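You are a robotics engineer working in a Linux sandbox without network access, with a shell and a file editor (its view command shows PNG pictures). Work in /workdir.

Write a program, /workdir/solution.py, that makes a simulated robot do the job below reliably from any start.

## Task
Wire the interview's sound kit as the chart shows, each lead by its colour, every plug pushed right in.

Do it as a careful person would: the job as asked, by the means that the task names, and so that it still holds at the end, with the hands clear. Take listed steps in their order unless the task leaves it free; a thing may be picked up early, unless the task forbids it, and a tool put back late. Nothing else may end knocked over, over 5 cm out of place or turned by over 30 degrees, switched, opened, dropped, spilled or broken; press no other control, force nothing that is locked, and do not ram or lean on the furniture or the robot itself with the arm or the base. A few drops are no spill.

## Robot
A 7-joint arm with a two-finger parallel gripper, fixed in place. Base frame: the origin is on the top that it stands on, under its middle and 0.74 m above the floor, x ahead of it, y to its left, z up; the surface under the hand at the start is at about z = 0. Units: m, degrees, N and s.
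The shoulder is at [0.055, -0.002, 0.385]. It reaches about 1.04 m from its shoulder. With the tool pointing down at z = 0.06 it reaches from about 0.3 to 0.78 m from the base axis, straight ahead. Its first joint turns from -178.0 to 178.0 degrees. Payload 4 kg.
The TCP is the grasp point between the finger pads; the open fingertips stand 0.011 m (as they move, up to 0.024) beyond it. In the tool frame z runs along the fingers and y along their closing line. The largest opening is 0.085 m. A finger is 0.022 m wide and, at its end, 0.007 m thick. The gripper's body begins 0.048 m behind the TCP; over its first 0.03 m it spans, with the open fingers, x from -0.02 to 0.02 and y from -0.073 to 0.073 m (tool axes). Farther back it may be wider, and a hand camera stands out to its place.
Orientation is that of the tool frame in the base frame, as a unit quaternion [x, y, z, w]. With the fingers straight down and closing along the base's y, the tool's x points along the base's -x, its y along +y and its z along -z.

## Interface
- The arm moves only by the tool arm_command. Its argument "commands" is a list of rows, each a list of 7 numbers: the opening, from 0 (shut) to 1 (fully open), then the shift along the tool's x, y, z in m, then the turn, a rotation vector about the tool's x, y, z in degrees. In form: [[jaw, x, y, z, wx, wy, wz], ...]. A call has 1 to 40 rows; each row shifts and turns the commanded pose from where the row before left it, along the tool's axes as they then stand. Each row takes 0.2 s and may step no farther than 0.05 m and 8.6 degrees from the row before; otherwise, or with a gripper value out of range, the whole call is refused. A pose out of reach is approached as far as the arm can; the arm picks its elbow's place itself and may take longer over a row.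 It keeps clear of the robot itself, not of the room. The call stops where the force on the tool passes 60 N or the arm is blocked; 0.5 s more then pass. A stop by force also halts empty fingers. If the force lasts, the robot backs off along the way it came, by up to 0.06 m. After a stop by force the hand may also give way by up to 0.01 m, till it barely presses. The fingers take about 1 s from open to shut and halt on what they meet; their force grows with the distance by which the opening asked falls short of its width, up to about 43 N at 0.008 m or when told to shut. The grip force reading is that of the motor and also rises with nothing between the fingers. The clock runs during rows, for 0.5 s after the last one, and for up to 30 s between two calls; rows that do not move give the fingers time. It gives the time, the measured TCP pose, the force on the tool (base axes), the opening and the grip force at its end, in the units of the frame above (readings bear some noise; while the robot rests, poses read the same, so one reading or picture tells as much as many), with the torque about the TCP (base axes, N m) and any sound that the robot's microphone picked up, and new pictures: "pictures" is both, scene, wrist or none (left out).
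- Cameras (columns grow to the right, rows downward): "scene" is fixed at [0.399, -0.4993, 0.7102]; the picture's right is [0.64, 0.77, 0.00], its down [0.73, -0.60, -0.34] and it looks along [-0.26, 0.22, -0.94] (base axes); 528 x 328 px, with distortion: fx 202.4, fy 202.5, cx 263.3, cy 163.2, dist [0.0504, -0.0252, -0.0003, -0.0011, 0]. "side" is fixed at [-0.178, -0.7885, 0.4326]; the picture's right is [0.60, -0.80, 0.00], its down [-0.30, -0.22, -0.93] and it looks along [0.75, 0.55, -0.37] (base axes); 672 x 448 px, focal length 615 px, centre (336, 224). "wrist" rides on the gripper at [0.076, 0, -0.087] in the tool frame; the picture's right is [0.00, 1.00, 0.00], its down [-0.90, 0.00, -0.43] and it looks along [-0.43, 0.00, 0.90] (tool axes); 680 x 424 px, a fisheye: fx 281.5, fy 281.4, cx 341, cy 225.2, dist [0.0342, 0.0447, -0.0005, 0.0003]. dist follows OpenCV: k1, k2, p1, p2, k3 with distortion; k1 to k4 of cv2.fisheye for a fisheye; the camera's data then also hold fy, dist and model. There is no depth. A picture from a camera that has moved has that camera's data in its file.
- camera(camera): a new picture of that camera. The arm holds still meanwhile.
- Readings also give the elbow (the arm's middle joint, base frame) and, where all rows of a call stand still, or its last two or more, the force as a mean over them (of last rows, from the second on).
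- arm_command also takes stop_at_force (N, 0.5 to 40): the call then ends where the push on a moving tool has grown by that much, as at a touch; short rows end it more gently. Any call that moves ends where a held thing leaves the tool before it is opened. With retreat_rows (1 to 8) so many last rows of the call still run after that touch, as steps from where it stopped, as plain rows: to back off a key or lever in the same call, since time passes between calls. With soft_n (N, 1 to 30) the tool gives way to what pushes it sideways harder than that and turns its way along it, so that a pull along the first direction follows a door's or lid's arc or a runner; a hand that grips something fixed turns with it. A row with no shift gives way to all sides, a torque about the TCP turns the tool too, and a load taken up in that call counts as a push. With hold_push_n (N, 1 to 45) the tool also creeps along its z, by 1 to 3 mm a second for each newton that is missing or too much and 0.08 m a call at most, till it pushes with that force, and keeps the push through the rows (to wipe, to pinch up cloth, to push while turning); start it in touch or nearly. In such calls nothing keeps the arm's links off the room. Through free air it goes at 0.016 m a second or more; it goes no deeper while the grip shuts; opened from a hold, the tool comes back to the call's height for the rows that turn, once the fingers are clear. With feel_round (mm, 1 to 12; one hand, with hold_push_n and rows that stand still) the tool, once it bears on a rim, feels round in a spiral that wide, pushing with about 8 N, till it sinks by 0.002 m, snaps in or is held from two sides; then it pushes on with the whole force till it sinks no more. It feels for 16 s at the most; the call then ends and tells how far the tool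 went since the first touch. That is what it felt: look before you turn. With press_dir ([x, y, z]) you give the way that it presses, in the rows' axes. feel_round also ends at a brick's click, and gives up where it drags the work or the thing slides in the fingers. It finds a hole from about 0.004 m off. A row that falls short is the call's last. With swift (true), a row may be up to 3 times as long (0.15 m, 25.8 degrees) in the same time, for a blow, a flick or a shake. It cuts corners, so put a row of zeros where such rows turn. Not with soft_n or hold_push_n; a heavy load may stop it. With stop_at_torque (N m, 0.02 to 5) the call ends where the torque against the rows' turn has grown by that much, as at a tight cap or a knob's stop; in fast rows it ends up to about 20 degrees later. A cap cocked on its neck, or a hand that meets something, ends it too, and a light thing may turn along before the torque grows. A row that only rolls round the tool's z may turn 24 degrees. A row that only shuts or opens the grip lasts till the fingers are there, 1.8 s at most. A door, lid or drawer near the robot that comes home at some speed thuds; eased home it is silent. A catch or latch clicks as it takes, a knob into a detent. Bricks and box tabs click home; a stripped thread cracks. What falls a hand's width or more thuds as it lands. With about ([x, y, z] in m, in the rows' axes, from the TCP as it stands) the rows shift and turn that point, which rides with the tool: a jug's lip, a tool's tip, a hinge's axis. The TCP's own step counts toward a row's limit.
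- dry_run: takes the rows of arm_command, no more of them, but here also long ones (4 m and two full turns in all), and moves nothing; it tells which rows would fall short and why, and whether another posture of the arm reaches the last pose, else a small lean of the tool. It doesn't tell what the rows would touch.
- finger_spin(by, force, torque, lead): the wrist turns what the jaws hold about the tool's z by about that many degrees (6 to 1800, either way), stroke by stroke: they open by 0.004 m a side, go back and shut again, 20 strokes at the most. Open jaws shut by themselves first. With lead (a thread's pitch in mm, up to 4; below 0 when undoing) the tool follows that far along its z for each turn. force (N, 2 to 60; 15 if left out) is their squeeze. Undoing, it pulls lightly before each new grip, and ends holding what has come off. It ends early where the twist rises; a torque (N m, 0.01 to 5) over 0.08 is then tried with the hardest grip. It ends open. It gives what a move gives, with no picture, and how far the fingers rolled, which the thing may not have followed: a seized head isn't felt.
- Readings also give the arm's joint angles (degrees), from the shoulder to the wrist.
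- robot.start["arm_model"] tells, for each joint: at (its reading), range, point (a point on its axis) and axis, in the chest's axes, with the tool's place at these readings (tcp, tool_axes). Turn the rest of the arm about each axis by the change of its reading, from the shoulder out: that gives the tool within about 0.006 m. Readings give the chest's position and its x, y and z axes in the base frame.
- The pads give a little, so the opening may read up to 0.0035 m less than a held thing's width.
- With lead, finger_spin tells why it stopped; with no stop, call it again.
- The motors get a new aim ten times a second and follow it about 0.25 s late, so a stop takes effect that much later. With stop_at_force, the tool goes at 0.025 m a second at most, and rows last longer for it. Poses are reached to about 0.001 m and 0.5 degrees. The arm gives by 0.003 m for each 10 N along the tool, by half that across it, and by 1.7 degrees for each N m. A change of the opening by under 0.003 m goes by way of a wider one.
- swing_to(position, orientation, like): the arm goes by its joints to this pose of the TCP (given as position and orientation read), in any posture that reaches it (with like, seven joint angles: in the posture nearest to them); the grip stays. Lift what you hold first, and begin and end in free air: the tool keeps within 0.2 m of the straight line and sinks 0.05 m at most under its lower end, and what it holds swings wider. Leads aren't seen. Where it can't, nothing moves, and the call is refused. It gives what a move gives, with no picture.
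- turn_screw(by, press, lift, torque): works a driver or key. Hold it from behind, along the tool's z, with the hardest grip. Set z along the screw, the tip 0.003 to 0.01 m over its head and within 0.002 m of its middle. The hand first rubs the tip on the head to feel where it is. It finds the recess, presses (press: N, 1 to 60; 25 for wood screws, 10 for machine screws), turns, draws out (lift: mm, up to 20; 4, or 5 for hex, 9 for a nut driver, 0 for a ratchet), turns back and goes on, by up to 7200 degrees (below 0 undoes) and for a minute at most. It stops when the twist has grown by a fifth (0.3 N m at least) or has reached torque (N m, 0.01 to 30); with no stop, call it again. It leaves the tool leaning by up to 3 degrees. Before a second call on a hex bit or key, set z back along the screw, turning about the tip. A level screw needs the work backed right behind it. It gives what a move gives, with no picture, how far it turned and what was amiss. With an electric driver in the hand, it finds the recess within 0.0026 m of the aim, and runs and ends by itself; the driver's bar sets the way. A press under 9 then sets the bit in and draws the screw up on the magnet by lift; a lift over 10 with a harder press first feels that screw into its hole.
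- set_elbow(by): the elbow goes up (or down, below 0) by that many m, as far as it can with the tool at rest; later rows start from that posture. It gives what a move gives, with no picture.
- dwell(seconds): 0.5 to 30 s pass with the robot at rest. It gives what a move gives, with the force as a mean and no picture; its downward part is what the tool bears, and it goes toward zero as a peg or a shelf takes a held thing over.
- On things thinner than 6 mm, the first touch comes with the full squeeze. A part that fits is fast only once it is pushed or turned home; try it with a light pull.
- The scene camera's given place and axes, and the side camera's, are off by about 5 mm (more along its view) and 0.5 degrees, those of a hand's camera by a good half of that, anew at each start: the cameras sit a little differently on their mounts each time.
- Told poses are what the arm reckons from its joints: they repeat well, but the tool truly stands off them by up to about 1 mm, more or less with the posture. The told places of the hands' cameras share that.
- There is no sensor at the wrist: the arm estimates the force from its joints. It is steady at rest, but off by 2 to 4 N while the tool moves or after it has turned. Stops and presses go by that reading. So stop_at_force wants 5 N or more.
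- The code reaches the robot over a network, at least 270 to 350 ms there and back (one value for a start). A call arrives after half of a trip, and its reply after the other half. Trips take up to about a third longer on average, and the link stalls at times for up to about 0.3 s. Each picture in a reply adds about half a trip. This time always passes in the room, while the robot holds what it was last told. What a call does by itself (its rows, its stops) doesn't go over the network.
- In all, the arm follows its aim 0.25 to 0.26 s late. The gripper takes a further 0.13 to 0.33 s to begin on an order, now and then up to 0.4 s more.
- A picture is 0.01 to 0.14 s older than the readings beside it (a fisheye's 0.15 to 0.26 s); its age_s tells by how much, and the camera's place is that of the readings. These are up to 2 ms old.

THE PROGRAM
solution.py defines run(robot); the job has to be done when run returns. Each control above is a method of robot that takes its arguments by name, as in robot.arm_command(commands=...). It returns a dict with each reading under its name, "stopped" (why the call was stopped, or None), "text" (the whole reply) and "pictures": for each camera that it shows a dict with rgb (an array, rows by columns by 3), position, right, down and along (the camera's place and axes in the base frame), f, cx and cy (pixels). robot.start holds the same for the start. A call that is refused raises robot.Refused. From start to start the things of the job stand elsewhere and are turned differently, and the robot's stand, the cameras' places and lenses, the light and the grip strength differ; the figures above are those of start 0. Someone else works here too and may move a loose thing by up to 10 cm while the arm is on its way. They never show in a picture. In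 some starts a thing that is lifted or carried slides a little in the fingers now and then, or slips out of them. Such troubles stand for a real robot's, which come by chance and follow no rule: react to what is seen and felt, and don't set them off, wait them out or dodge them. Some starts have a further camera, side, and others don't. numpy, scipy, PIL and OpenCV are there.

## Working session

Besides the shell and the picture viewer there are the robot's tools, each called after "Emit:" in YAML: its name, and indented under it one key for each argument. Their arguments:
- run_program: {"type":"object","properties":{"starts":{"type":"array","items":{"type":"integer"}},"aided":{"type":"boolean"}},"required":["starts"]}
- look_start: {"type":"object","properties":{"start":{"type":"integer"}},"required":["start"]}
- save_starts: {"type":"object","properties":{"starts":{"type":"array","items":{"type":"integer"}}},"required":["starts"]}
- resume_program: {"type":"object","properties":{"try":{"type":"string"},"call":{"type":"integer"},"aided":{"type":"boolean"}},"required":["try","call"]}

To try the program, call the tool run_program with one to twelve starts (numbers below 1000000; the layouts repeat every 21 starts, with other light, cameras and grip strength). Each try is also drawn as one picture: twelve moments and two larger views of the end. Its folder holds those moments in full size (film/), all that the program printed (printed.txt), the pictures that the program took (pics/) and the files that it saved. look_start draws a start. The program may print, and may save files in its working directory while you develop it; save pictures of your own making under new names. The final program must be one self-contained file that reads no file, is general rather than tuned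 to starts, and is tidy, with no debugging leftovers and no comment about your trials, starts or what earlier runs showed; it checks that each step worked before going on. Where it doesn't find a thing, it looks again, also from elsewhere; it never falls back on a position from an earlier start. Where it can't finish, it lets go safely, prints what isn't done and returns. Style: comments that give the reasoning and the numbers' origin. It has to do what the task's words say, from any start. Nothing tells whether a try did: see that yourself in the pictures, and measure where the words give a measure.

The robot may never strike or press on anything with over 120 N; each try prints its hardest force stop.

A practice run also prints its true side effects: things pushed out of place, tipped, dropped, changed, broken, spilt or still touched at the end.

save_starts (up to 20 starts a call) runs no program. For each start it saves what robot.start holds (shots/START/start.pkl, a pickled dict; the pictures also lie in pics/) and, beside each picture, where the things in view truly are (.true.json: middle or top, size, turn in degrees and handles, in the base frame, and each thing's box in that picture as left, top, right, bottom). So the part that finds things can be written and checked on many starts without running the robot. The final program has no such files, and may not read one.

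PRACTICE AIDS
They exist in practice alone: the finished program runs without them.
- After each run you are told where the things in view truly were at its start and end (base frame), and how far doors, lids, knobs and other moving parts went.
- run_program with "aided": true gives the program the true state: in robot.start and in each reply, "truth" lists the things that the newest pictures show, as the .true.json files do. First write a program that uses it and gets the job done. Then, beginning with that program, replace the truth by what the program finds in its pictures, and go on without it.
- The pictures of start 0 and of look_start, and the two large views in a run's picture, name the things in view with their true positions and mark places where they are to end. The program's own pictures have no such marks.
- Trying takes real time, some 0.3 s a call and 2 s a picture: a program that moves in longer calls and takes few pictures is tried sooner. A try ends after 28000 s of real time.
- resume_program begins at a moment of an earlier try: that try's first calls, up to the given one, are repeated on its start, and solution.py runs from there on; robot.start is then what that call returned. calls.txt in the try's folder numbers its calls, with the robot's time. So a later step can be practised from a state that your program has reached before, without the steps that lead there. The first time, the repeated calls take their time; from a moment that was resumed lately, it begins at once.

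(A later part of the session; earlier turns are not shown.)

```bash
cd /workdir && cat src/p2_kit.py src/p3_leads.py
```

```text
# ------------------------------------------------------------------------ the cameras

class View:
    """A picture with its camera's place and axes (rows: right, down, along)."""

    def __init__(self, picture, position, axes):
        self.picture, self.position, self.axes = picture, position, axes
        self.rgb = np.asarray(picture['rgb'])
        self.focal = np.array([picture['f'], picture.get('fy', picture['f'])])
        self.centre = np.array([picture['cx'], picture['cy']])
        self.dist = np.array(picture.get('dist', np.zeros(5)))

    def shifted(self, offset):
        """The view with its camera shifted and turned (radians) in its own axes."""
        return View(self.picture, self.position + offset[:3] @ self.axes,
                    Rotation.from_rotvec(offset[3:]).as_matrix() @ self.axes)

    def project(self, points):
        local = (points - self.position) @ self.axes.T
        off_axis = np.linalg.norm(local[..., :2], axis=-1) + 1e-9
        angle = np.arctan2(off_axis, local[..., 2])
        if self.picture.get('model') == 'fisheye':
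            radius = angle * np.polyval([*self.dist[3::-1], 1], np.minimum(angle, 1.5) ** 2)
        else:
            # The fixed cameras only give a rough place: their radial terms are enough.
            radius = np.tan(np.minimum(angle, 1.4))
            radius = radius * np.polyval([self.dist[1], self.dist[0], 1], np.minimum(radius, 1.6) ** 2)
        return local[..., :2] * (radius / off_axis)[..., None] * self.focal + self.centre

    def sample(self, image, points):
        """The image's values where the points show, 0 outside the picture."""
        pixels = self.project(points).astype(np.float32)
        table = pixels.reshape(-1, pixels.shape[-2], 2)
        values = cv2.remap(image, table[..., 0], table[..., 1], cv2.INTER_LINEAR)
        return values.reshape(points.shape[:-1] + image.shape[2:])


# -------------------------------------------------------------------- finding the kit

def blue_and_red(rgb):
    """How much each pixel looks like the mixer's blue and the recorder's red."""
    image = cv2.GaussianBlur(rgb.astype(np.float32), (0, 0), 0.8)
    brightness = image.mean(2)
    white = np.median(image[brightness >= np.percentile(brightness, 70)], 0)
    red, green, blue = np.moveaxis(image / white + 0.03, 2, 0)
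    return (np.clip((blue / red - 1.3) / 0.4, 0, 1) * (blue > green),
            np.clip((red / np.maximum(green, blue) - 1.6) / 0.5, 0, 1))


def rough_kit(views):
    """(score, origin, yaw) at which mixer and recorder best cover the blue and the red.

    A box's inside shows in its colour from every side, so the colours are gathered at two
    heights within the boxes.  This is good to about 0.03 and 8 degrees.
    """
    step = 0.014
    table = grid(np.zeros(3), X, Y, (-0.9, 0.9), (-0.9, 0.9), step)
    maps = sum(view.sample(np.dstack(blue_and_red(view.rgb)), table + height * UP)
               for view in views for height in (0.02, 0.06)) / (2 * len(views))
    window = grid(np.zeros(3), X, Y, (-25 * step, 25 * step), (-25 * step, 25 * step), step)
    best = (0, None, None)
    for yaw in range(-180, 180, 3):
        local = (window @ turn(UP, yaw))[..., :2]
        score = 1
        for channel, (low, high) in enumerate((MIXER, RECORDER)):
            inside = ((local > low[:2]) & (local < high[:2])).all(-1).astype(np.float32)
            score = score * cv2.filter2D(maps[..., channel], -1, inside / inside.sum(),
                                         borderType=cv2.BORDER_CONSTANT)
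        if score.max() > best[0]:
            best = (score.max(), table.reshape(-1, 3)[score.argmax()], yaw)
    return best


def nut_match(view, face, step, hole_radius):
    """How well a socket fits at each point of an upright grid, and those points.

    A socket is a bright hexagon, 16.6 mm across its flats, with a dark hole.
    """
    half = round(0.0125 / step)
    a, b = np.meshgrid(*[(np.arange(-4 * half - 2, 4 * half + 2) + 0.5) * step / 4] * 2)
    nut = ((np.maximum(abs(b), 0.866 * abs(a) + 0.5 * abs(b)) < 0.0083)
           & (np.hypot(a, b) > hole_radius + 0.0005)).astype(np.float32)
    nut = cv2.resize(nut, (2 * half + 1,) * 2, interpolation=cv2.INTER_AREA)
    nut = cv2.GaussianBlur(nut, (0, 0), max(0.0005 / step, 0.8))
    image = view.sample(view.rgb.min(2).astype(np.float32), face)
    return cv2.matchTemplate(image, nut, cv2.TM_CCOEFF_NORMED), face[half:-half, half:-half]


def socket_row(view):
    """(sockets seen, origin, yaw) of the row, whose place is roughly known.

    Sockets lie at one height, so one picture places each; the spacing tells which is which.
    """
    match, face = nut_match(view, grid(np.zeros(3), X, UP, (-0.36, 0.5), (-0.06, 0.13), 0.001),
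                            0.001, 0.0025)
    rays = face[(match == maximum_filter(match, 15)) & (match > 0.6)] - view.position
    found = view.position + rays * (SOCKET_HEIGHT - view.position[2]) / rays[:, 2:]
    row = np.array(list(SOCKET_X.values()))
    best = (0, None, None)
    for left, right in itertools.permutations(found, 2):
        span = np.linalg.norm(right - left)
        if span < 0.08 or (right - left)[0] < 0.9 * span:
            continue
        for a, b in itertools.combinations(row, 2):
            if abs(b - a - span) < 0.004 + 0.03 * span:
                direction = (right - left) / (b - a)
                places = left + np.outer(row - a, direction)
                misses = np.linalg.norm(places[:, None] - found, axis=2).min(1)
                count = np.clip(1 - (misses / 0.006) ** 2, 0, 1).sum()
                if count > best[0]:
                    best = (count, (left - a * direction) * [1, 1, 0], heading_of(direction) + 90)
    return best


def socket_pixel(view, name):
    """Where a socket shows in the picture, if it shows whole within 0.012 of its place."""
    step = 0.0003
    face = grid(socket_place(name), X, UP, (-0.0246, 0.0246), (-0.0246, 0.0246), step)
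    match, face = nut_match(view, face, step, LEAD_OF[name].pin_radius)
    row, column = np.unravel_index(match[1:-1, 1:-1].argmax(), np.subtract(match.shape, 2))
    around = match[row:row + 3, column:column + 3]
    if around[1, 1] < max(0.8, around.max()):
        return None
    across, up = ((a - c) / (2 * (a - 2 * b + c) - 1e-9) for a, b, c in (around[1], around[:, 1]))
    return view.project(face[row + 1, column + 1] + step * (across * X + up * UP))


def calibrate(views):
    """(camera's offset on its mount, kit's origin, kit's yaw) from views of the sockets,
    or None if too few sockets show or they do not agree."""
    sightings = []
    for view in views:
        pixels = {name: socket_pixel(view, name) for name in SOCKET_X
                  if unit(socket_place(name) - view.position)[1] > 0.45}
        pixels = {name: pixel for name, pixel in pixels.items() if pixel is not None}
        if len(pixels) >= 2:
            sightings.append((view, np.array([socket_place(name) for name in pixels]),
                              np.array(list(pixels.values()))))
    if len(sightings) < 4:
        return None
    # Besides the mount's offset, each view may be off by the arm's own error.  The spreads
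    # (m and radians) are those of the robot's description.
    spread = np.r_[[0.003] * 3, [0.005] * 3, ([0.0003] * 3 + [0.0007] * 3) * len(sightings)]

    def misfit(values):
        origin, yaw, offsets = np.r_[values[:2], 0], values[2], values[3:].reshape(-1, 6)
        kit = turn(UP, np.degrees(yaw))
        errors = [view.shifted(offsets[0] + own).project(origin + places @ kit.T) - pixels
                  for (view, places, pixels), own in zip(sightings, offsets[1:])]
        return np.r_[np.vstack(errors).ravel() / 0.2, values[3:] / spread]

    fit = least_squares(misfit, np.zeros(3 + len(spread)), loss='soft_l1', x_scale=0.001)
    note('calib', len(sightings), sum(len(s[1]) for s in sightings), np.median(abs(fit.fun[:-len(spread)])) * 0.2, fit.x[:9] * 1e3)  #DBG
    if np.median(abs(fit.fun[:-len(spread)])) > 2:
        return None
    return fit.x[3:9], np.r_[fit.x[:2], 0], np.degrees(fit.x[2])


OVERVIEW = np.array([0, -0.15, 0.22])
# The hand crosses the chart (0.27 high) at a height that a swing may sink 0.05 from.
CROSSING_HEIGHT = 0.38
# Far and near, straight and turned views of the row: together they tell the camera's
# offset from the kit's place.
CALIBRATION_POSES = (((-0.16, -0.15, 0.22), (0, 0, 0)), ((-0.20, -0.10, 0.12), (0, 25, 0)),
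                     ((-0.08, -0.10, 0.12), (-35, 20, 0)), ((0.08, -0.10, 0.12), (35, 20, 0)),
                     ((0.28, -0.10, 0.12), (0, 20, 15)), ((0.16, -0.15, 0.22), (0, 0, 0)))


def find_kit(arm):
    """Make the kit's frame the working frame and calibrate the hand camera; True if done."""
    pictures = list(arm.robot.start['pictures'].values())
    arm.move(np.r_[arm.position[:2], CROSSING_HEIGHT])
    for bearing in (None, 0, 45, -45, 90, -90):
        if bearing is not None:
            # Look again, from the fixed camera and from above another part of the table.
            arm.move(np.r_[arm.position[:2], CROSSING_HEIGHT])
            lookout = arm.from_base(turn(UP, bearing) @ [0.45, 0, CROSSING_HEIGHT])
            arm.swing(lookout, Attitude(bearing - arm.yaw, 0, 0))
            pictures = [arm.picture('scene'), arm.picture('wrist')]
        score, origin, yaw = rough_kit([arm.view_of(picture) for picture in pictures])
        note('rough', score, origin, yaw)  #DBG
        if score < 0.1:
            continue
        arm.shift_frame(origin, yaw)
        arm.swing(np.r_[OVERVIEW[:2], CROSSING_HEIGHT], Attitude(0, 0, 0))
        arm.move(OVERVIEW)
        pictures = [arm.picture('wrist')]
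        count, origin, yaw = socket_row(arm.view_of(pictures[0]))
        note('row', count, origin, yaw)  #DBG
        if count < 4.5:
            continue
        arm.shift_frame(origin, yaw)
        for position, attitude in CALIBRATION_POSES:
            arm.move(np.array(position), Attitude(*attitude))
            pictures.append(arm.picture('wrist'))
        result = calibrate([arm.view_of(picture) for picture in pictures])
        if result:
            arm.camera_offset = result[0]
            arm.shift_frame(*result[1:])
            note('KIT', arm.origin, arm.yaw, arm.camera_offset)  #DBG
            return True
    return False
# ------------------------------------------------------------------ finding the leads

HUES = {'red': 0, 'yellow': 47, 'green': 130, 'blue': 222}
COLOURS = [lead.colour for lead in CHART]
TABLE_SPAN = (-0.48, 0.62)
# Farther than this to a camera's side, a cable is under two pixels wide.
SIGHT = 0.40


class TableView:
    """A picture of the hand camera, sorted into the leads' colours.

    share holds, for each pixel and lead, how much of that lead's colour shows there;
    clear is 1 where the pixel shows the table, not the hand or a device.
    """

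    def __init__(self, view, position, axes, gap):
        self.view = view
        rows, columns = view.rgb.shape[:2]
        clear = np.zeros((rows, columns), np.uint8)
        cv2.circle(clear, tuple(view.centre.astype(int)), int(1.14 * view.focal[0]), 1, -1)
        clear[:2] = clear[-2:] = 0
        solids = [box_points(box, 0.02) for box in DEVICES]
        solids += [box_points(box, 0.02) @ axes.T + position for box in finger_boxes(gap)]
        for points in solids:
            cv2.fillConvexPoly(clear, cv2.convexHull(view.project(points).round().astype(np.int32)), 0)
        self.clear = cv2.erode(clear, np.ones((5, 5))).astype(np.float32)

        # The table is white, which takes out the light's and the camera's colour cast.
        image = view.rgb.astype(np.float32)
        table = grid(np.zeros(3), X, Y, (-0.35, 0.5), (TABLE_FRONT + 0.02, -0.02), 0.005)
        shown = view.sample(image, table)[view.sample(self.clear, table) > 0.99]
        image /= np.median(shown, 0) if len(shown) else 255
        brightest = image.max(2)
        saturation = (brightest - image.min(2)) / (brightest + 0.08)
        hue = cv2.cvtColor(image, cv2.COLOR_RGB2HSV)[..., 0]
        # Black is told from shadow and floor by the table on both sides of it: closing the
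        # picture by 0.025, wider than a plug, leaves what lies beneath.
        size = int(0.025 * view.focal[0] / view.position[2]) | 1
        ground = cv2.morphologyEx(cv2.GaussianBlur(brightest, (0, 0), 1), cv2.MORPH_CLOSE,
                                  np.ones((size, size)))
        coloured = np.clip((saturation - 0.15) / 0.35, 0, 1)
        nearest = np.argmin([abs(wrap(hue - centre)) for centre in HUES.values()], 0)
        shares = {colour: coloured * (nearest == index) for index, colour in enumerate(HUES)}
        shares['black'] = np.clip((0.68 - brightest / (ground + 1e-3)) / 0.35, 0, 1) * (1 - coloured)
        self.clear *= ground > 0.3
        self.share = {colour: (share * self.clear).astype(np.float32) for colour, share in shares.items()}
        self.coloured = coloured * self.clear

    def evidence(self, colour, points):
        """(share of the colour, weight) at the points.  What other leads cover, or is
        hidden otherwise, has no weight."""
        share, coloured, clear = np.moveaxis(
            self.view.sample(np.dstack([self.share[colour], self.coloured, self.clear]), points), -1, 0)
        others = coloured - share * (colour != 'black')
        return share, clear * np.clip(1 - 2 * others, 0, 1)


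def sight_lines(camera, plug, points):
    """How the lines from the camera through the points pass the plug's axis: how far ahead
    of the shoulder, how far off the axis, and how far ahead they run per metre across it."""
    frame = turn(UP, plug.heading)
    points, rays = (points - plug.shoulder) @ frame, (points - camera) @ frame
    rays = rays / np.hypot(rays[..., :1], rays[..., 2:])
    nearest = points - rays * (points * rays)[..., ::2].sum(-1, keepdims=True)
    return nearest[..., 1], np.hypot(nearest[..., 0], nearest[..., 2]), abs(rays[..., 1])


def plug_outline(view, plug, points):
    """1 where the plug's coloured parts hide these points, else 0, with a pixel's blur."""
    forward, off_axis, slope = sight_lines(view.position, plug, points)
    overhang = slope * np.sqrt(np.maximum(plug.lead.radius ** 2 - off_axis ** 2, 0))
    body = np.maximum(off_axis - plug.lead.radius,
                      np.maximum(forward + COLLAR_END, -forward - BODY_END) - overhang)
    boot = np.maximum(off_axis - plug.radius_at(np.minimum(forward, -BODY_END - 0.001)), forward + 0.01)
    return 0.5 - 0.5 * np.tanh(np.minimum(body, boot) / 0.0007)


def fit_plug(table_views, plug):
    """The plug moved to where its outline best fits the pictures, and the share of the
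    outline that does not fit (1 where the plug does not show)."""
    forward = ahead(plug.heading)
    right = np.cross(forward, UP)
    side = plug.lead.radius + 0.006
    points = grid(plug.shoulder, right, forward, (-side, side), (-0.047, 0.011), 0.001)
    nearest = sorted(table_views, key=lambda table: np.linalg.norm(table.view.position - plug.middle))
    seen = [(table.view, *table.evidence(plug.lead.colour, points)) for table in nearest[:2]]

    def moved(values):
        middle = plug.middle + values[0] * right + values[1] * forward
        heading = plug.heading + np.degrees(values[2] / 0.02)
        return Plug(plug.lead, middle + ahead(heading) * BODY_END / 2, heading)

    def misfit(values):
        return np.concatenate([((plug_outline(view, moved(values), points) - share) * weight).ravel()
                               for view, share, weight in seen])

    fit = least_squares(misfit, np.zeros(3), x_scale=0.001, max_nfev=15, ftol=1e-4)
    plug = moved(fit.x)
    outlines = np.array([plug_outline(view, plug, points) for view, _, _ in seen])
    shown = (outlines * [weight for _, _, weight in seen]).sum((1, 2))
    if (shown / outlines.sum((1, 2))).max() < 0.5:
        return plug, 1.0
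    return plug, 2 * fit.cost / shown.sum()


def find_plugs(table_views, lead):
    """The lead's plugs that lie on the table, the best fitting first."""
    step = 0.002
    level = grid(lead.radius * UP, X, Y, TABLE_SPAN, (TABLE_FRONT, 0), step)
    shares, weights = np.moveaxis([table.evidence(lead.colour, level) for table in table_views], 1, 0)
    weights = weights * [abs(level[..., 0] - table.view.position[0]) < SIGHT for table in table_views]
    signed = ((2 * shares - 1) * weights).sum(0) / np.maximum(weights.sum(0), 1)
    # A plug's body is three times as wide as a cable, has bare table on both sides and
    # ahead of it, and the boot behind it.
    window = grid(np.zeros(3), X, Y, (-0.036, 0.036), (-0.036, 0.036), step)
    headings = steps(-180, 170, 10)
    scores = []
    for heading in headings:
        across, along = abs(window @ np.cross(ahead(heading), UP)), window @ ahead(heading)
        body = (across < lead.radius - 0.001) & (abs(along) < 0.012)
        sides = (abs(across - lead.radius - 0.005) < 0.002) & (abs(along) < 0.02)
        ends = (across < 0.003) & (abs(abs(along) - 0.025) < 0.007)
        kernel = 0.6 * body / body.sum() - 0.2 * sides / sides.sum() - 0.2 * ends * np.sign(along) / ends.sum()
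        scores.append(cv2.filter2D(signed, -1, kernel, borderType=cv2.BORDER_CONSTANT))
    best, which = np.max(scores, 0), np.argmax(scores, 0)
    peaks = np.argwhere((best == maximum_filter(best, 5)) & (best > 0.45))
    found = []
    for row, column in sorted(peaks, key=lambda peak: -best[tuple(peak)])[:5]:
        middle, heading = level[row, column], headings[which[row, column]]
        plug, misfit = min((fit_plug(table_views, Plug(lead, middle + ahead(way) * BODY_END / 2, way))
                            for way in (heading, heading + 180)), key=lambda pair: pair[1])
        note('  cand', lead.colour, best[row, column], misfit, plug.shoulder, plug.heading)  #DBG
        if misfit < 0.45 and all(np.linalg.norm(plug.middle - other.middle) > 0.01 for _, other in found):
            found.append((misfit, plug._replace(heading=wrap(plug.heading))))
    return [plug for _, plug in sorted(found, key=lambda pair: pair[0])]


def find_cables(table_views):
    """For each colour, the points in front of the row that have it in all views of them."""
    space = np.array([grid(height * UP, X, Y, TABLE_SPAN, (TABLE_FRONT, -0.006), 0.002)
                      for height in steps(CABLE_RADIUS, SOCKET_HEIGHT + 0.008, 0.004)])
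    bits = {colour: 1 << index for index, colour in enumerate(COLOURS)}
    hidden = 1 << len(COLOURS)
    possible = np.full(space.shape[:-1], hidden - 1, np.uint8)
    witnesses = np.zeros_like(possible)
    for table in table_views:
        labels = sum(bit * (table.share[colour] > 0.25) for colour, bit in bits.items())
        labels = np.where(table.clear > 0, labels, 2 * hidden - 1).astype(np.uint8)
        near = abs(space[0, 0, :, 0] - table.view.position[0]) < SIGHT
        column, row = np.moveaxis(table.view.project(space[:, :, near]).round().astype(int), -1, 0)
        seen = labels[row.clip(0, labels.shape[0] - 1), column.clip(0, labels.shape[1] - 1)]
        possible[:, :, near] &= seen
        witnesses[:, :, near] += seen < hidden
    return {colour: space[(possible & bit > 0) & (witnesses >= 2)] for colour, bit in bits.items()}


# Where the TCP stands for a survey.  Every place is seen from two of these, and as they
# zigzag, a cable that runs along the row shows its height too.
SURVEY_STATIONS = np.array([(-0.25, -0.16, 0.22), (-0.11, -0.11, 0.22), (0.03, -0.16, 0.22),
                            (0.17, -0.11, 0.22), (0.31, -0.16, 0.22)])


def look_along(arm, stations):
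    """Views from these stations, taken from the nearer end."""
    ends = np.linalg.norm(stations[[0, -1]] - arm.position, axis=1)
    views = []
    for station in stations[::1 if ends[0] < ends[1] else -1]:
        arm.move(station, arm.within_reach(station, Attitude(0, 0, 0)), step=0.04)
        views.append(arm.look())
    return views


class Scene:
    """What a survey shows: the loose plugs, and the cables as points of each colour."""

    def __init__(self, table_views, seated):
        self.seated = set(seated)
        self.cables = find_cables(table_views)
        self.plugs = []
        for lead in CHART:
            if self.free_sockets(lead):
                self.plugs += find_plugs(table_views, lead)[:len(self.free_sockets(lead))]
        for plug in self.plugs:
            # Points in line with a plug and the nearest camera are that plug itself.  Its
            # pin and its shadow pass for black.
            camera = min((table.view.position for table in table_views),
                         key=lambda position: np.linalg.norm(position - plug.middle))
            for colour in {plug.lead.colour, 'black'}:
                forward, off_axis, _ = sight_lines(camera, plug, self.cables[colour])
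                radius = np.max([plug.radius_at(forward + more) for more in (-0.005, 0, 0.005)], 0)
                self.cables[colour] = self.cables[colour][
                    (forward > plug.lead.pin_length + 0.004) | (forward < -BOOT_END - 0.002) | (off_axis > radius + 0.0025)]
        self.fixed = np.vstack([np.zeros((0, 3))] + [plug_in(name).surface() for name in seated])

    def free_sockets(self, lead):
        return [name for name in lead.sockets if name not in self.seated]

    def mate_of(self, plug):
        """The plug at the lead's other end, if that is home or in sight."""
        mates = [plug_in(name) for name in plug.lead.sockets if name in self.seated]
        mates += [other for other in self.plugs if other.lead == plug.lead and other is not plug]
        return mates[0] if mates else None

    def foreign_to(self, plug):
        """Points of all other plugs and of the other leads' cables."""
        return np.vstack([self.fixed] + [other.surface() for other in self.plugs if other is not plug]
                         + [self.cables[colour] for colour in COLOURS if colour != plug.lead.colour])
```

```bash
cd /workdir && cat dev/sm.sh; cat dev/build.py; ls runs; for s in 0 3 16; do echo "=== $s"; grep -E "^(SHIFT|INSERT|FAILED|inspect)" runs/007_start$s/log.txt | cut -c1-150 | head -45; done
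```

```text
#!/bin/bash
# short story of a run
grep -v "cmd\|cand\|look\|options\|swing\|^rough\|^row\|^calib" $1/log.txt | sed 's/np.float64//g; s/  */ /g' | cut -c1-${2:-170}
import sys,glob
final='--final' in sys.argv
text='\n\n'.join(open(f).read().rstrip('\n')+'\n' for f in sorted(glob.glob('/workdir/src/p*.py')))
if final: text=''.join(l for l in text.splitlines(True) if not l.rstrip().endswith('#DBG'))
open('/workdir/dev/prog.py','w').write(text)
extra=[a for a in sys.argv[1:] if a.endswith('.py')]
open('/workdir/solution.py','w').write(text+''.join('\n\n'+open(e).read() for e in extra))
003_start0
004_start0
005_start0
005_start14
005_start16
005_start3
005_start30
005_start4
006_start0
006_start14
007_start0
007_start14
007_start16
007_start3
=== 0
INSERT MIXER MIC B [-0.0171 -0.0902  0.007 ] (-0.016, 0, 12, 0, 0.004)
INSERT RECORDER IN [ 0.2251 -0.1471  0.006 ] (-0.016, 0, 12, 0, 0.004)
INSERT HOST OUT [-0.211  -0.1085  0.007 ] (-0.016, 0, 12, 0, 0.004)
SHIFT yellow 0.0 [-0.0823 -0.0538  0.007 ] (-0.016, 0, 8, 0, 0.003) -> [-0.0423 -0.095   0.007 ] 0.0
SHIFT yellow 0.5 [-0.0789 -0.0633  0.007 ] (-0.016, 0, 8, 0, 0.003) -> [-0.0389 -0.095   0.007 ] 0.0
INSERT MIXER MIC A [-0.1473 -0.1133  0.007 ] (-0.016, 0, 12, 0, 0.004)
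SHIFT blue 0.1 [ 0.1483 -0.1386  0.006 ] (-0.028, 0, 8, 0, 0.003) -> [ 0.1883 -0.135   0.006 ] 0.0
INSERT MIXER POWER [ 0.0585 -0.0619  0.006 ] (-0.016, 0, 12, 0, 0.004)
FAILED MIXER POWER
INSERT MIXER POWER [ 0.0587 -0.0614  0.006 ] (-0.016, 0, 12, 0, 0.004)
FAILED MIXER POWER
SHIFT black 0.0 [ 0.0596 -0.0611  0.006 ] (-0.016, 0, 8, 0, 0.003) -> [ 0.0396 -0.085   0.006 ] 0.0
INSERT MIXER OUT [ 0.171  -0.1325  0.006 ] (-0.016, 0, 12, 0, 0.004)
INSERT MIXER POWER [ 0.0389 -0.0845  0.006 ] (-0.016, 0, 12, 0, 0.004)
FAILED MIXER POWER
INSERT MIXER POWER [ 0.0374 -0.0827  0.006 ] (-0.016, 0, 12, 0, 0.004)
FAILED MIXER POWER
SHIFT black 0.5 [ 0.0368 -0.082   0.006 ] (-0.016, 0, 8, 0, 0.003) -> [ 0.0668 -0.145   0.006 ] 0.0
INSERT MIXER POWER [ 0.0639 -0.1376  0.006 ] (-0.016, 0, 12, 0, 0.004)
FAILED MIXER POWER
INSERT MIXER POWER [ 0.0633 -0.1375  0.006 ] (-0.016, 0, 12, 0, 0.004)
FAILED MIXER POWER
SHIFT green 0.5 [ 0.384  -0.0776  0.006 ] (-0.028, 0, -12, 8, 0.003) -> [ 0.334 -0.075  0.006] 0.0
SHIFT green 0.95 [ 0.335  -0.0745  0.006 ] (-0.028, 0, 8, 14, 0.003) -> [ 0.315 -0.105  0.006] 0.0
SHIFT black 1.1 [ 0.0627 -0.1366  0.006 ] (-0.028, 0, 8, 0, 0.003) -> [ 0.0727 -0.165   0.006 ] 0.0
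INSERT MIXER POWER [ 0.0683 -0.1599  0.006 ] (-0.016, 0, 12, 0, 0.004)
FAILED MIXER POWER
INSERT MIXER POWER [ 0.0666 -0.1563  0.006 ] (-0.016, 0, 12, 0, 0.004)
FAILED MIXER POWER
SHIFT yellow 1.34 [-0.0759 -0.0586  0.007 ] (-0.043, 0, 8, 0, 0.003) -> [-0.1459 -0.075   0.007 ] 0.0
INSERT GUEST OUT [-0.1562 -0.0762  0.007 ] (-0.016, 0, 12, 0, 0.004)
SHIFT green 1.28 [ 0.3431 -0.0724  0.006 ] (-0.016, 0, 0, 8, 0.003) -> [ 0.3131 -0.075   0.006 ] 0.0
INSERT RECORDER OUT [ 0.3128 -0.0723  0.006 ] (-0.016, 0, 12, 8, 0.004)
FAILED RECORDER OUT
INSERT RECORDER OUT [ 0.3118 -0.0724  0.006 ] (-0.016, 0, 12, 8, 0.004)
SHIFT green 0.6 [ 0.4277 -0.0532  0.006 ] (-0.016, 0, 20, 19, 0.003) -> [ 0.3377 -0.075   0.006 ] 0.0
SHIFT green 1.1 [ 0.4312 -0.0535  0.006 ] (-0.016, 0, 20, 19, 0.003) -> [ 0.3312 -0.075   0.006 ] 0.0
SHIFT green 1.5 [ 0.3446 -0.0629  0.006 ] (-0.043, 0, 8, 8, 0.003) -> [ 0.3246 -0.085   0.006 ] 0.0
SHIFT black 1.8 [ 0.0677 -0.1533  0.006 ] (-0.043, 0, 8, 0, 0.003) -> [ 0.0377 -0.155   0.006 ] 0.0
INSERT MIXER POWER [ 0.0328 -0.1527  0.006 ] (-0.016, 0, 12, 0, 0.004)
FAILED MIXER POWER
INSERT MIXER POWER [ 0.0324 -0.1504  0.006 ] (-0.016, 0, 12, 0, 0.004)
FAILED MIXER POWER
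INSERT SPEAKER IN [ 0.3494 -0.0605  0.006 ] (-0.016, 0, 24, 12, 0.004)
SHIFT black 2.5 [ 0.0324 -0.1492  0.006 ] (-0.058, 0, 8, 0, 0.003) -> [ 0.0224 -0.125   0.006 ] 0.0
=== 3
INSERT RECORDER IN [ 0.2663 -0.0789  0.006 ] (-0.016, 0, 12, 0, 0.004)
FAILED RECORDER IN
INSERT RECORDER IN [ 0.2654 -0.0777  0.006 ] (-0.016, 0, 12, 0, 0.004)
INSERT MIXER OUT [ 0.1995 -0.047   0.006 ] (-0.016, 0, 12, 0, 0.004)
INSERT HOST OUT [-0.1486 -0.1778  0.007 ] (-0.016, 0, 12, 0, 0.004)
INSERT GUEST OUT [-0.1595 -0.0644  0.007 ] (-0.016, 0, 12, 0, 0.004)
INSERT RECORDER OUT [ 0.3167 -0.1471  0.006 ] (-0.016, 0, 12, 12, 0.004)
INSERT SPEAKER IN [ 0.4009 -0.1289  0.006 ] (-0.016, 0, 24, 8, 0.004)
FAILED SPEAKER IN
INSERT SPEAKER IN [ 0.4014 -0.128   0.006 ] (-0.016, 0, 24, 8, 0.004)
SHIFT red 0.1 [-0.092  -0.1886  0.007 ] (-0.028, 0, 8, 0, 0.003) -> [-0.082 -0.135  0.007] -3.5616
SHIFT black 0.0 [ 0.0242 -0.092   0.006 ] (-0.016, 0, 8, 0, 0.003) -> [ 0.0542 -0.125   0.006 ] 0.0
INSERT MIXER MIC A [-0.0778 -0.1387  0.007 ] (-0.016, 0, 12, 0, 0.004)
INSERT MIXER POWER [-0.0306 -0.0736  0.006 ] (-0.016, 0, 12, 0, 0.004)
FAILED MIXER POWER
INSERT MIXER POWER [-0.0319 -0.0723  0.006 ] (-0.016, 0, 12, 0, 0.004)
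FAILED MIXER POWER
SHIFT black 0.5 [-0.0318 -0.0703  0.006 ] (-0.016, 0, 8, 0, 0.003) -> [ 0.0082 -0.075   0.006 ] 0.0
INSERT MIXER POWER [ 0.008  -0.0754  0.006 ] (-0.016, 0, 12, 0, 0.004)
INSERT BATTERY POWER [ 0.099  -0.0593  0.006 ] (-0.016, 0, 12, -4, 0.004)
FAILED BATTERY POWER
INSERT BATTERY POWER [ 0.099  -0.0581  0.006 ] (-0.016, 0, 12, -4, 0.004)
FAILED BATTERY POWER
INSERT MIXER MIC B [-0.0994 -0.0712  0.007 ] (-0.016, 0, 12, 12, 0.0025)
SHIFT black 0.14 [ 0.0998 -0.0561  0.006 ] (-0.016, 0, 20, 0, 0.003) -> [ 0.1298 -0.075   0.006 ] 0.0
INSERT BATTERY POWER [ 0.1322 -0.0664  0.006 ] (-0.016, 0, 12, 0, 0.004)
FAILED BATTERY POWER
INSERT BATTERY POWER [ 0.1331 -0.0667  0.006 ] (-0.016, 0, 12, 0, 0.004)
FAILED BATTERY POWER
SHIFT black 0.5 [ 0.1327 -0.0667  0.006 ] (-0.016, 0, 8, 0, 0.003) -> [ 0.1527 -0.085   0.006 ] 0.0
INSERT BATTERY POWER [ 0.1534 -0.0791  0.006 ] (-0.016, 0, 12, 0, 0.004)
FAILED BATTERY POWER
INSERT BATTERY POWER [ 0.1538 -0.0799  0.006 ] (-0.016, 0, 12, 0, 0.004)
FAILED BATTERY POWER
SHIFT black 1.1 [ 0.1558 -0.0798  0.006 ] (-0.028, 0, 8, 0, 0.003) -> [ 0.1558 -0.105   0.006 ] 0.0
INSERT BATTERY POWER [ 0.1724 -0.1091  0.006 ] (-0.016, 0, 12, 0, 0.004)
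FAILED BATTERY POWER
INSERT BATTERY POWER [ 0.173  -0.1066  0.006 ] (-0.016, 0, 12, 0, 0.004)
FAILED BATTERY POWER
SHIFT black 1.8 [ 0.1727 -0.1044  0.006 ] (-0.043, 0, 8, 0, 0.003) -> [ 0.1527 -0.085   0.006 ] -4.5135
INSERT BATTERY POWER [ 0.1618 -0.0854  0.006 ] (-0.016, 0, 12, 0, 0.004)
FAILED BATTERY POWER
INSERT BATTERY POWER [ 0.1631 -0.0854  0.006 ] (-0.016, 0, 12, 0, 0.004)
FAILED BATTERY POWER
SHIFT black 2.5 [ 0.1619 -0.0851  0.006 ] (-0.058, 0, 8, 0, 0.003) -> [ 0.1919 -0.075   0.006 ] 0.0
=== 16
INSERT MIXER MIC B [-0.0198 -0.0974  0.007 ] (-0.016, 0, 12, 0, 0.004)
INSERT MIXER OUT [ 0.0772 -0.0549  0.006 ] (-0.016, 0, 12, 0, 0.004)
INSERT BATTERY POWER [ 0.1136 -0.1375  0.006 ] (-0.016, 0, 12, 0, 0.004)
INSERT MIXER MIC A [-0.1507 -0.0866  0.007 ] (-0.016, 0, 12, 0, 0.004)
INSERT GUEST OUT [-0.1009 -0.0996  0.007 ] (-0.016, 0, 12, 0, 0.004)
INSERT HOST OUT [-0.205  -0.0791  0.007 ] (-0.016, 0, 18, 0, 0.004)
INSERT SPEAKER IN [ 0.3172 -0.1113  0.006 ] (-0.016, 0, 12, 8, 0.004)
FAILED SPEAKER IN
INSERT SPEAKER IN [ 0.3178 -0.1128  0.006 ] (-0.016, 0, 12, 8, 0.004)
FAILED SPEAKER IN
SHIFT green 0.0 [ 0.2607 -0.1052  0.006 ] (-0.016, 0, 8, 0, 0.003) -> [ 0.2807 -0.085   0.006 ] 0.0
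INSERT SPEAKER IN [ 0.3189 -0.1108  0.006 ] (-0.016, 0, 12, 12, 0.004)
FAILED SPEAKER IN
INSERT SPEAKER IN [ 0.3175 -0.1102  0.006 ] (-0.016, 0, 12, 12, 0.004)
FAILED SPEAKER IN
SHIFT blue 0.22 [ 0.1411 -0.0347  0.006 ] (-0.028, 0, 20, 0, 0.003) -> [ 0.2011 -0.075   0.006 ] 0.0
SHIFT blue 0.8 [ 0.145  -0.0322  0.006 ] (-0.043, 0, 8, 0, 0.003) -> [ 0.215 -0.075  0.006] 0.0
INSERT RECORDER IN [ 0.2357 -0.087   0.006 ] (-0.016, 0, 12, 0, 0.004)
INSERT MIXER POWER [ 0.073  -0.1266  0.006 ] (-0.016, 0, 12, 0, 0.004)
FAILED MIXER POWER
INSERT MIXER POWER [ 0.0723 -0.1258  0.006 ] (-0.016, 0, 12, 0, 0.004)
FAILED MIXER POWER
SHIFT black 0.0 [ 0.0717 -0.1262  0.006 ] (-0.016, 0, 8, 0, 0.003) -> [ 0.0417 -0.125   0.006 ] 15.8944
INSERT MIXER POWER [ 0.0381 -0.1212  0.006 ] (-0.016, 0, 12, 0, 0.004)
FAILED MIXER POWER
INSERT MIXER POWER [ 0.0377 -0.1221  0.006 ] (-0.016, 0, 12, 0, 0.004)
FAILED MIXER POWER
SHIFT black 0.5 [ 0.038  -0.1226  0.006 ] (-0.016, 0, 8, 0, 0.003) -> [ 0.018 -0.105  0.006] 6.1518
INSERT MIXER POWER [ 0.0183 -0.0995  0.006 ] (-0.016, 0, 12, 0, 0.004)
FAILED MIXER POWER
INSERT MIXER POWER [ 0.0176 -0.0983  0.006 ] (-0.016, 0, 12, 0, 0.004)
FAILED MIXER POWER
SHIFT green 0.58 [ 0.2837 -0.0991  0.006 ] (-0.016, 0, 0, 0, 0.003) -> [ 0.2737 -0.125   0.006 ] 0.0
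INSERT SPEAKER IN [ 0.3174 -0.1103  0.006 ] (-0.016, 0, 12, 12, 0.004)
FAILED SPEAKER IN
INSERT RECORDER OUT [ 0.2706 -0.1176  0.006 ] (-0.016, 0, 12, 8, 0.004)
INSERT SPEAKER IN [ 0.3418 -0.0501  0.006 ] (-0.016, 0, 18, 12, 0.004)
FAILED SPEAKER IN
INSERT SPEAKER IN [ 0.343  -0.0506  0.006 ] (-0.016, 0, 18, 12, 0.004)
FAILED SPEAKER IN
SHIFT green 0.72 [ 0.4342 -0.0382  0.006 ] (-0.016, 0, 32, 19, 0.003) -> [ 0.3042 -0.095   0.006 ] 0.0
INSERT SPEAKER IN [ 0.3386 -0.0599  0.006 ] (-0.016, 0, 18, 8, 0.004)
FAILED SPEAKER IN
INSERT SPEAKER IN [ 0.3403 -0.0604  0.006 ] (-0.016, 0, 18, 8, 0.004)
FAILED SPEAKER IN
```

```bash
cd /workdir && cat > dev/blk.py <<'E'
"""print the n-th block(s) of a log starting with a pattern: blk.py run pattern n [maxlines]"""
import sys,re
lines=open(f'/workdir/runs/{sys.argv[1]}/log.txt').read().replace('np.float64','').splitlines()
idx=[i for i,l in enumerate(lines) if re.match(sys.argv[2],l)]
for n in map(int,sys.argv[3].split(',')):
    i=idx[n]; out=[]
    for j,l in enumerate(lines[i:]):
        if j and (l.startswith('SCENE') or l.startswith('  cand') or l.startswith('inspect')): break
        l=re.sub(r' +',' ',l).replace("{'stop_at_force': ",'{')
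        out.append(l[:175])
    out=out[:-10] if len(out)>12 else out
    m=int(sys.argv[4]) if len(sys.argv)>4 else 40
    print('\n'.join(out[:m])); print('---')
E
python3 dev/blk.py 007_start3 "INSERT RECORDER IN" 0 30; python3 dev/blk.py 007_start3 "INSERT SPEAKER" 0 30;  python3 dev/blk.py 007_start16 "INSERT SPEAKER" 0 30
```

```text
INSERT RECORDER IN [ 0.2663 -0.0789 0.006 ] (-0.016, 0, 12, 0, 0.004)
 cmd 22 t 66.1 [262.6 -94.1 75. ] [-13.3 12. 0.1] [3.1, 2.4, 0.2] 0.0202 
 look 6
hover 0.0347 [-0.7388 -0.3236 0. ] -0.1099 [-0.0996 0.0812 -0.27 ]
 cmd 12 {12} t 70.0 [264.5 -84.6 26.6] [-13.8 11.9 0. ] [-1.3, 0.3, -0.1] 0.0202 
 cmd 2 t 71.7 [264.4 -84.4 26.4] [-13.8 11.9 0. ] [-1.6, 0.3, -0.1] 0.0119 
grip 0.012 0.0119 [ 0.0631 -0.0158 0.0374]
 look 7
 cmd 24 {12} t 78.3 [249. -42.2 58.9] [-0.2 12. -0. ] [2.6, -0.9, 0.0] 0.0119 
 look 8
 cmd 3 t 80.5 [249.4 -38.7 59.1] [-0.2 12. -0. ] [1.4, -0.5, 0.3] 0.0119 
 cmd 6 {16} t 82.6 [249.4 -30.4 58.7] [ 0.1 11.6 0.1] [1.5, -5.8, -1.8] 0.0119 
poke [0. 0. 0.] [0.4 3.8 0.1]
 cmd 3 t 84.0 [249.2 -38.4 56.4] [ 0.3 12. 0. ] [0.0, -1.0, -0.7] 0.0119 
 cmd 6 {16} t 86.0 [249.1 -30.6 58.2] [-0.3 11.9 0.1] [-1.2, -5.2, 1.6] 0.0119 
poke [-0. 0. -1.8] [ 0.3 3.7 -0.2]
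 cmd 3 t 87.4 [248.8 -38.5 60. ] [-0.2 12. -0. ] [-1.4, 1.5, -0.7] 0.0119 
 cmd 6 {16} t 89.5 [248.6 -33.8 60.1] [-0.4 11.2 0.1] [2.8, -9.5, -1.4] 0.0119 
poke [0. 0. 1.8] [-0.1 0.2 1.3]
 cmd 3 t 90.9 [247.2 -38.7 60. ] [-0.1 12. -0. ] [2.2, -0.5, 1.8] 0.0119 
 cmd 6 {16} t 93.0 [248.9 -30.3 58.8] [-0.4 11.5 0.3] [2.2, -4.7, -1.6] 0.0119 
poke [-1.5588 0. 0.9 ] [0.2 3.9 0.2]
 cmd 3 t 94.4 [250.7 -38.6 59. ] [-0.1 12. -0.2] [-2.6, 1.9, -2.5] 0.0119 
 cmd 6 {16} t 96.4 [249.4 -30.2 58.6] [-0.2 11.6 -0.1] [1.0, -7.2, -1.3] 0.0119 
poke [1.5588 0. 0.9 ] [0.5 4. 0. ]
 cmd 3 t 97.9 [247.9 -38.4 57.4] [-0.1 12. -0. ] [2.5, -1.4, -0.3] 0.0119 
 cmd 6 {16} t 99.9 [248.9 -30.5 58.7] [-0.4 11.7 0.3] [1.3, -6.0, -1.1] 0.0119 
poke [-1.5588 0. -0.9 ] [0.2 3.7 0.2]
 cmd 3 t 101.3 [250.5 -38.3 57.3] [-0.1 11.9 -0.1] [-2.5, -1.1, -0.1] 0.0119 
 cmd 6 {16} t 103.4 [249.6 -30.5 58.5] [-0.1 11.7 -0.2] [-1.1, -4.5, 2.4] 0.0119 
---
INSERT SPEAKER IN [ 0.4009 -0.1289 0.006 ] (-0.016, 0, 24, 8, 0.004)
 cmd 25 t 465.9 [ 370.5 -142.2 72.1] [-51.2 23.8 8. ] [-1.7, 0.7, -0.3] 0.0202 
 look 54
hover 0.0961 [-0.0735 -0.0336 0. ] -0.1706 [ 0.1479 -1.0361 -1.6843]
 cmd 12 {12} t 469.8 [ 389.9 -133.4 28.3] [-51.2 23.8 8. ] [1.3, 2.3, 2.2] 0.0194 
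 cmd 2 t 471.6 [ 389.8 -133.4 28.1] [-51.2 23.8 8. ] [1.3, 2.6, 1.2] 0.0119 
grip 0.012 0.0119 [-0.268 -0.0631 -0.4515]
 look 55
 cmd 31 {12} t 479.8 [389.3 -49.2 57.5] [ 0. 23.8 29.8] [0.4, -0.5, 1.4] 0.0119 
 look 56
 cmd 3 t 481.9 [389.3 -43.8 56.6] [ 0. 23.8 29.8] [0.5, -0.8, 0.2] 0.0119 
 cmd 6 {16} t 483.9 [389. -37.2 57.1] [-0.2 23.8 30.2] [-0.1, -4.4, -0.3] 0.0119 
poke [ 0.3152 0. -0.0697] [ 0.4 3.1 -0.2]
 cmd 3 t 485.4 [389.2 -45. 55.2] [-0. 24.2 30.2] [0.2, 1.4, -0.9] 0.0119 
 cmd 6 {16} t 487.4 [389.3 -37.4 56.4] [-0.1 23.7 30.3] [1.3, -5.8, 1.2] 0.0119 
poke [ 0.3152 0. -1.8697] [ 0.7 2.9 -1. ]
 cmd 3 t 488.8 [389.1 -44.3 58.5] [-0. 24.2 30.2] [1.2, 0.3, 1.0] 0.0119 
 cmd 6 {16} t 490.9 [388.3 -37.1 58.5] [ 0. 23.6 30.1] [-0.5, -5.7, -1.5] 0.0119 
poke [0.3152 0. 1.7303] [-0.4 3.2 1. ]
 cmd 3 t 492.3 [387.4 -44.6 58.5] [-0. 24.2 30.2] [-1.2, -1.0, -1.7] 0.0119 
 cmd 6 {16} t 494.3 [388.1 -37.2 58.9] [ 0. 23.2 30. ] [0.9, -5.6, 0.9] 0.0119 
poke [-1.2436 0. 0.8303] [-0.5 2.9 1.2]
 cmd 3 t 495.8 [390.5 -45. 57.6] [ 0.2 23.6 29.9] [-1.1, 0.0, 1.4] 0.0119 
 cmd 6 {16} t 497.9 [391.1 -41.1 59.1] [-0.3 23.3 30.3] [1.9, -7.9, -1.1] 0.0119 
poke [1.8741 0. 0.8303] [ 2.8 -1. 1.5]
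 cmd 3 t 499.3 [387.8 -44.9 56.8] [-0.1 24.1 30.2] [1.1, -0.6, -2.0] 0.0119 
 cmd 6 {16} t 501.3 [388.4 -37.1 57.6] [-0.4 24. 30. ] [-0.1, -5.3, 2.4] 0.0119 
poke [-1.2436 0. -0.9697] [-0.2 3.3 0.3]
 cmd 3 t 502.8 [390.7 -45. 56.2] [-0.2 24.3 29.7] [-2.6, -0.1, 1.1] 0.0119 
 cmd 6 {16} t 505.0 [389.9 -36.8 56.2] [-0.2 23.6 30.2] [0.6, -5.1, 0.4] 0.0119 
---
INSERT SPEAKER IN [ 0.3172 -0.1113 0.006 ] (-0.016, 0, 12, 8, 0.004)
 cmd 7 t 413.9 [ 305.9 -126.2 76.1] [-5.4 12.1 7.9] [1.2, 0.4, -1.4] 0.0195 
 look 54
hover 0.089 [-0.0966 -0.2186 0. ] 0.1664 [ 0.1051 0.1619 -0.2525]
 cmd 12 {12} t 417.8 [ 313.9 -117. 28.1] [-5.4 12.1 7.8] [-0.2, -0.5, 0.6] 0.0195 
 cmd 2 t 419.4 [ 314. -117.1 28.5] [-5.4 12. 8. ] [0.2, -0.3, 1.0] 0.012 
grip 0.012 0.012 [ 0.4261 -0.2444 0.5789]
 look 55
 cmd 34 {12} t 428.5 [385.5 -42.4 55.9] [-0.3 12.2 39.8] [-1.1, 0.2, 0.4] 0.012 
 look 56
 cmd 3 t 430.6 [385.7 -39.1 55.5] [ 0. 12. 40.] [-2.3, 0.9, -0.5] 0.012 
 cmd 7 {16} t 432.8 [385.3 -31.3 55.2] [ 0.2 11.5 40.1] [4.1, -5.5, -0.6] 0.012 
poke [ 0.2646 0. -0.1217] [-0.1 3.5 -0.4]
 cmd 3 t 434.3 [385.1 -39.3 53.3] [ 0. 12. 40.] [0.9, -0.6, 0.6] 0.012 
 cmd 7 {16} t 436.5 [385.6 -31.5 54.6] [ 0.2 11.5 40.1] [2.9, -3.6, -0.5] 0.012 
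poke [ 0.2646 0. -1.9217] [ 0.3 3.3 -1. ]
 cmd 3 t 437.9 [385.8 -38.8 56.7] [ 0. 12. 40.] [0.7, 0.2, -1.3] 0.012 
 cmd 7 {16} t 440.1 [385.3 -35.5 57.5] [ 0.1 11.2 40. ] [3.8, -6.1, 1.0] 0.012 
poke [0.2646 0. 1.6783] [ 0.1 -0.8 1.8]
 cmd 3 t 441.6 [384.1 -39.5 56.1] [ 0. 12. 40.] [-0.7, 0.7, 0.0] 0.012 
 cmd 7 {16} t 443.8 [384.7 -31.4 55.8] [ 0.2 11.2 40.1] [3.6, -3.1, -1.0] 0.012 
poke [-1.2942 0. 0.7783] [-0.5 3.2 0.1]
 cmd 3 t 445.3 [387.6 -39. 55.9] [ 0.1 11.9 40. ] [0.5, -0.4, 0.9] 0.012 
 cmd 7 {16} t 447.5 [386.6 -35.3 56. ] [ 0.1 11. 40.1] [4.9, -5.3, -1.1] 0.012 
poke [1.8235 0. 0.7783] [ 1.5 -0.8 0.2]
 cmd 3 t 448.9 [384.1 -39.3 54.7] [ 0.1 11.9 40.1] [0.0, 0.0, 0.2] 0.012 
 cmd 7 {16} t 451.1 [384.3 -31.5 55.8] [-0. 11.6 40.1] [2.7, -1.8, -0.7] 0.012 
poke [-1.2942 0. -1.0217] [-0.9 3.3 0.3]
 cmd 3 t 452.6 [387. -39.1 54.2] [ 0.1 11.9 40. ] [0.5, 0.2, -2.1] 0.012 
 cmd 7 {16} t 454.8 [387.1 -35.2 54.5] [ 0.1 11. 40.1] [3.9, -5.0, 1.3] 0.012 
---
```

```bash
cd /workdir && cat > dev/pokes.py <<'E'
import re,glob,sys,numpy as np,collections
H=collections.defaultdict(list)
for f in sorted(glob.glob(f'runs/{sys.argv[1]}_start*/log.txt')):
    name=None
    for l in open(f):
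        if l.startswith('INSERT'): name=re.match(r'INSERT ([A-Z ]+) \[',l).group(1); k=0
        if l.startswith('poke'):
            a,b=re.findall(r'\[([^\]]*)\]',l); b=np.array(b.split(),float); H[name].append((k,b[1])); k+=1
for n,v in H.items():
    v=np.array(v); h,_=np.histogram(v[:,1],np.arange(-3,9.1,0.5))
    print(f'{n:14s}',' '.join(f'{x:3d}' for x in h),' first:',np.round(np.percentile(v[v[:,0]==0,1],[0,50,100]),1))
print(' '*14,' '.join(f'{x:3.0f}' if x%1==0 else '   ' for x in np.arange(-3,9,0.5)))
E
python3 dev/pokes.py 007; grep -h "^inspect" runs/007_start3/log.txt | cut -c1-120; for s in 0 3 14 16; do grep -h "^push\|^pull" runs/007_start$s/log.txt | cut -c1-60 | tr '\n' ';'; echo; done
```

```text
MIXER MIC B      0   0   0   0   0   0   0   0   0   0   0   0   0   0   0   0   0   0   0   0   1   2   1   0  first: [7.2 7.8 8. ]
RECORDER IN      0   0   0   0   3   9   1   0   0   0   0   0   0   5   2   2   1   0   0   0   0   0   0   0  first: [3.8 4.6 5.4]
HOST OUT         0   0   0   0   0   0   0   0   0   0   0   0   0   0   0   0   0   0   0   0   2   2   0   0  first: [7.1 7.4 7.5]
MIXER MIC A      0   0   0   0   0   0   0   0   0   0   0   0   0   0   0   0   0   0   0   1   0   0   3   0  first: [6.9 8.1 8.2]
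MIXER POWER      0   0   0   2  25 104 137  98  37  15  21 158 195  77   4   0   0   0   0   0   0   0   0   0  first: [2.4 3.2 3.9]
MIXER OUT        0   0   0   0   0   0   0   0   0   0   0   0   0   0   1   1   1   0   1   0   0   0   0   0  first: [4.3 5.  6.2]
GUEST OUT        0   0   0   0   0   0   0   0   0   0   0   0   0   0   0   0   0   0   0   0   3   1   0   0  first: [7.1 7.4 7.9]
RECORDER OUT     0   0   0   0   0  11   2   0   0   0   0   0   0   9   2   1   0   2   0   0   0   0   0   0  first: [3.7 3.7 4.5]
SPEAKER IN       0   0   0  12  87  40  13   7   2   2   2   7  48  26   2   1   0   1   0   0   0   0   0   0  first: [2.9 3.4 5.8]
BATTERY POWER    0   0   0   0   8  42  99 120  44  19  27 115 128  59   4   0   0   0   0   0   0   0   0   0  first: [2.4 3.4 3.9]
                -3      -2      -1       0       1       2       3       4       5       6       7       8    
inspect HOST OUT 0.0139 [-0.5664  1.2513  0.    ] 0.7366
inspect GUEST OUT 0.0141 [-0.4111  0.4909  0.    ] -0.0987
inspect MIXER MIC A 0.0186 [-0.3333  1.3022  0.    ] -0.083
inspect MIXER MIC B 0.0201 [0.0673 0.6661 0.    ] -1.6971
inspect MIXER POWER 0.0694 [-0.3606  2.038   0.    ] 0.2985
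inspect MIXER OUT 0.0202 [-0.88    1.5496  0.    ] 1.35
inspect BATTERY POWER 0.0634 [-0.2407  2.5182  0.    ] -1.2162
inspect RECORDER IN 0.046 [-0.2096  1.838   0.    ] -0.5291
inspect RECORDER OUT 0.0987 [0.2168 4.8171 0.    ] -0.7053
inspect SPEAKER IN 0.0926 [0.267  5.1722 0.    ] -1.4199
push 24 [-0.1 30.7 -0.4] True;push 24 [-0.1 11.9  0. ] True;push 24 [-0.2 30.3 -0.7] True;push 24 [-0.  29.5  0.1] True;push 24 [ 0.1 13.4 -0.6] True;push 24 [-0.1 29.6 -1.6] True;push 24 [-0.5 13.1  0. ] True;push 24 [-0.5 13.1  0.4] True;push 24 [-0.   9.8 -0.4] True;
push 24 [ 0.6 13.5 -0.6] True;push 24 [ 0.9 13.3 -0.3] True;push 24 [ 0.5 30.3 -1.1] True;push 24 [ 0.7 29.8 -0.5] True;push 24 [ 0.6 16.9  0.3] True;push 24 [ 0.3 15.6  0.1] True;push 24 [ 0.7 29.4 -1.2] True;push 24 [ 0.6 10.4 -1.4] True;push 24 [ 0.7 31.9 -1.3] True;push 24 [ 0.7 10.4 -0.9] True;
push 24 [ 0.9 30.  -0.3] True;push 24 [ 1.  30.6 -0.3] True;push 24 [ 0.9 14.4 -0.4] True;push 24 [ 0.3 14.3 -0.1] True;push 24 [ 0.4 14.2 -0.4] True;push 24 [ 0.2 13.8  0.1] True;push 24 [ 1.  30.3 -0.5] True;push 24 [ 1.1 10.6 -1.1] True;push 24 [ 1.  10.2 -1. ] True;push 24 [ 1.  29.9 -0.3] True;
push 24 [ 0.5 33.  -1.5] True;push 24 [ 0.5 18.4 -0.6] True;push 24 [ 0.4 11.6 -2.2] True;push 24 [ 0.7 31.2 -1.2] True;push 24 [ 0.5 29.7 -0.6] True;push 24 [ 0.5 29.7 -1.1] True;push 24 [ 0.3 14.3 -0.1] True;push 24 [-0.  19.2  1.5] True;push 24 [-1.8 19.8  4.6] True;
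```

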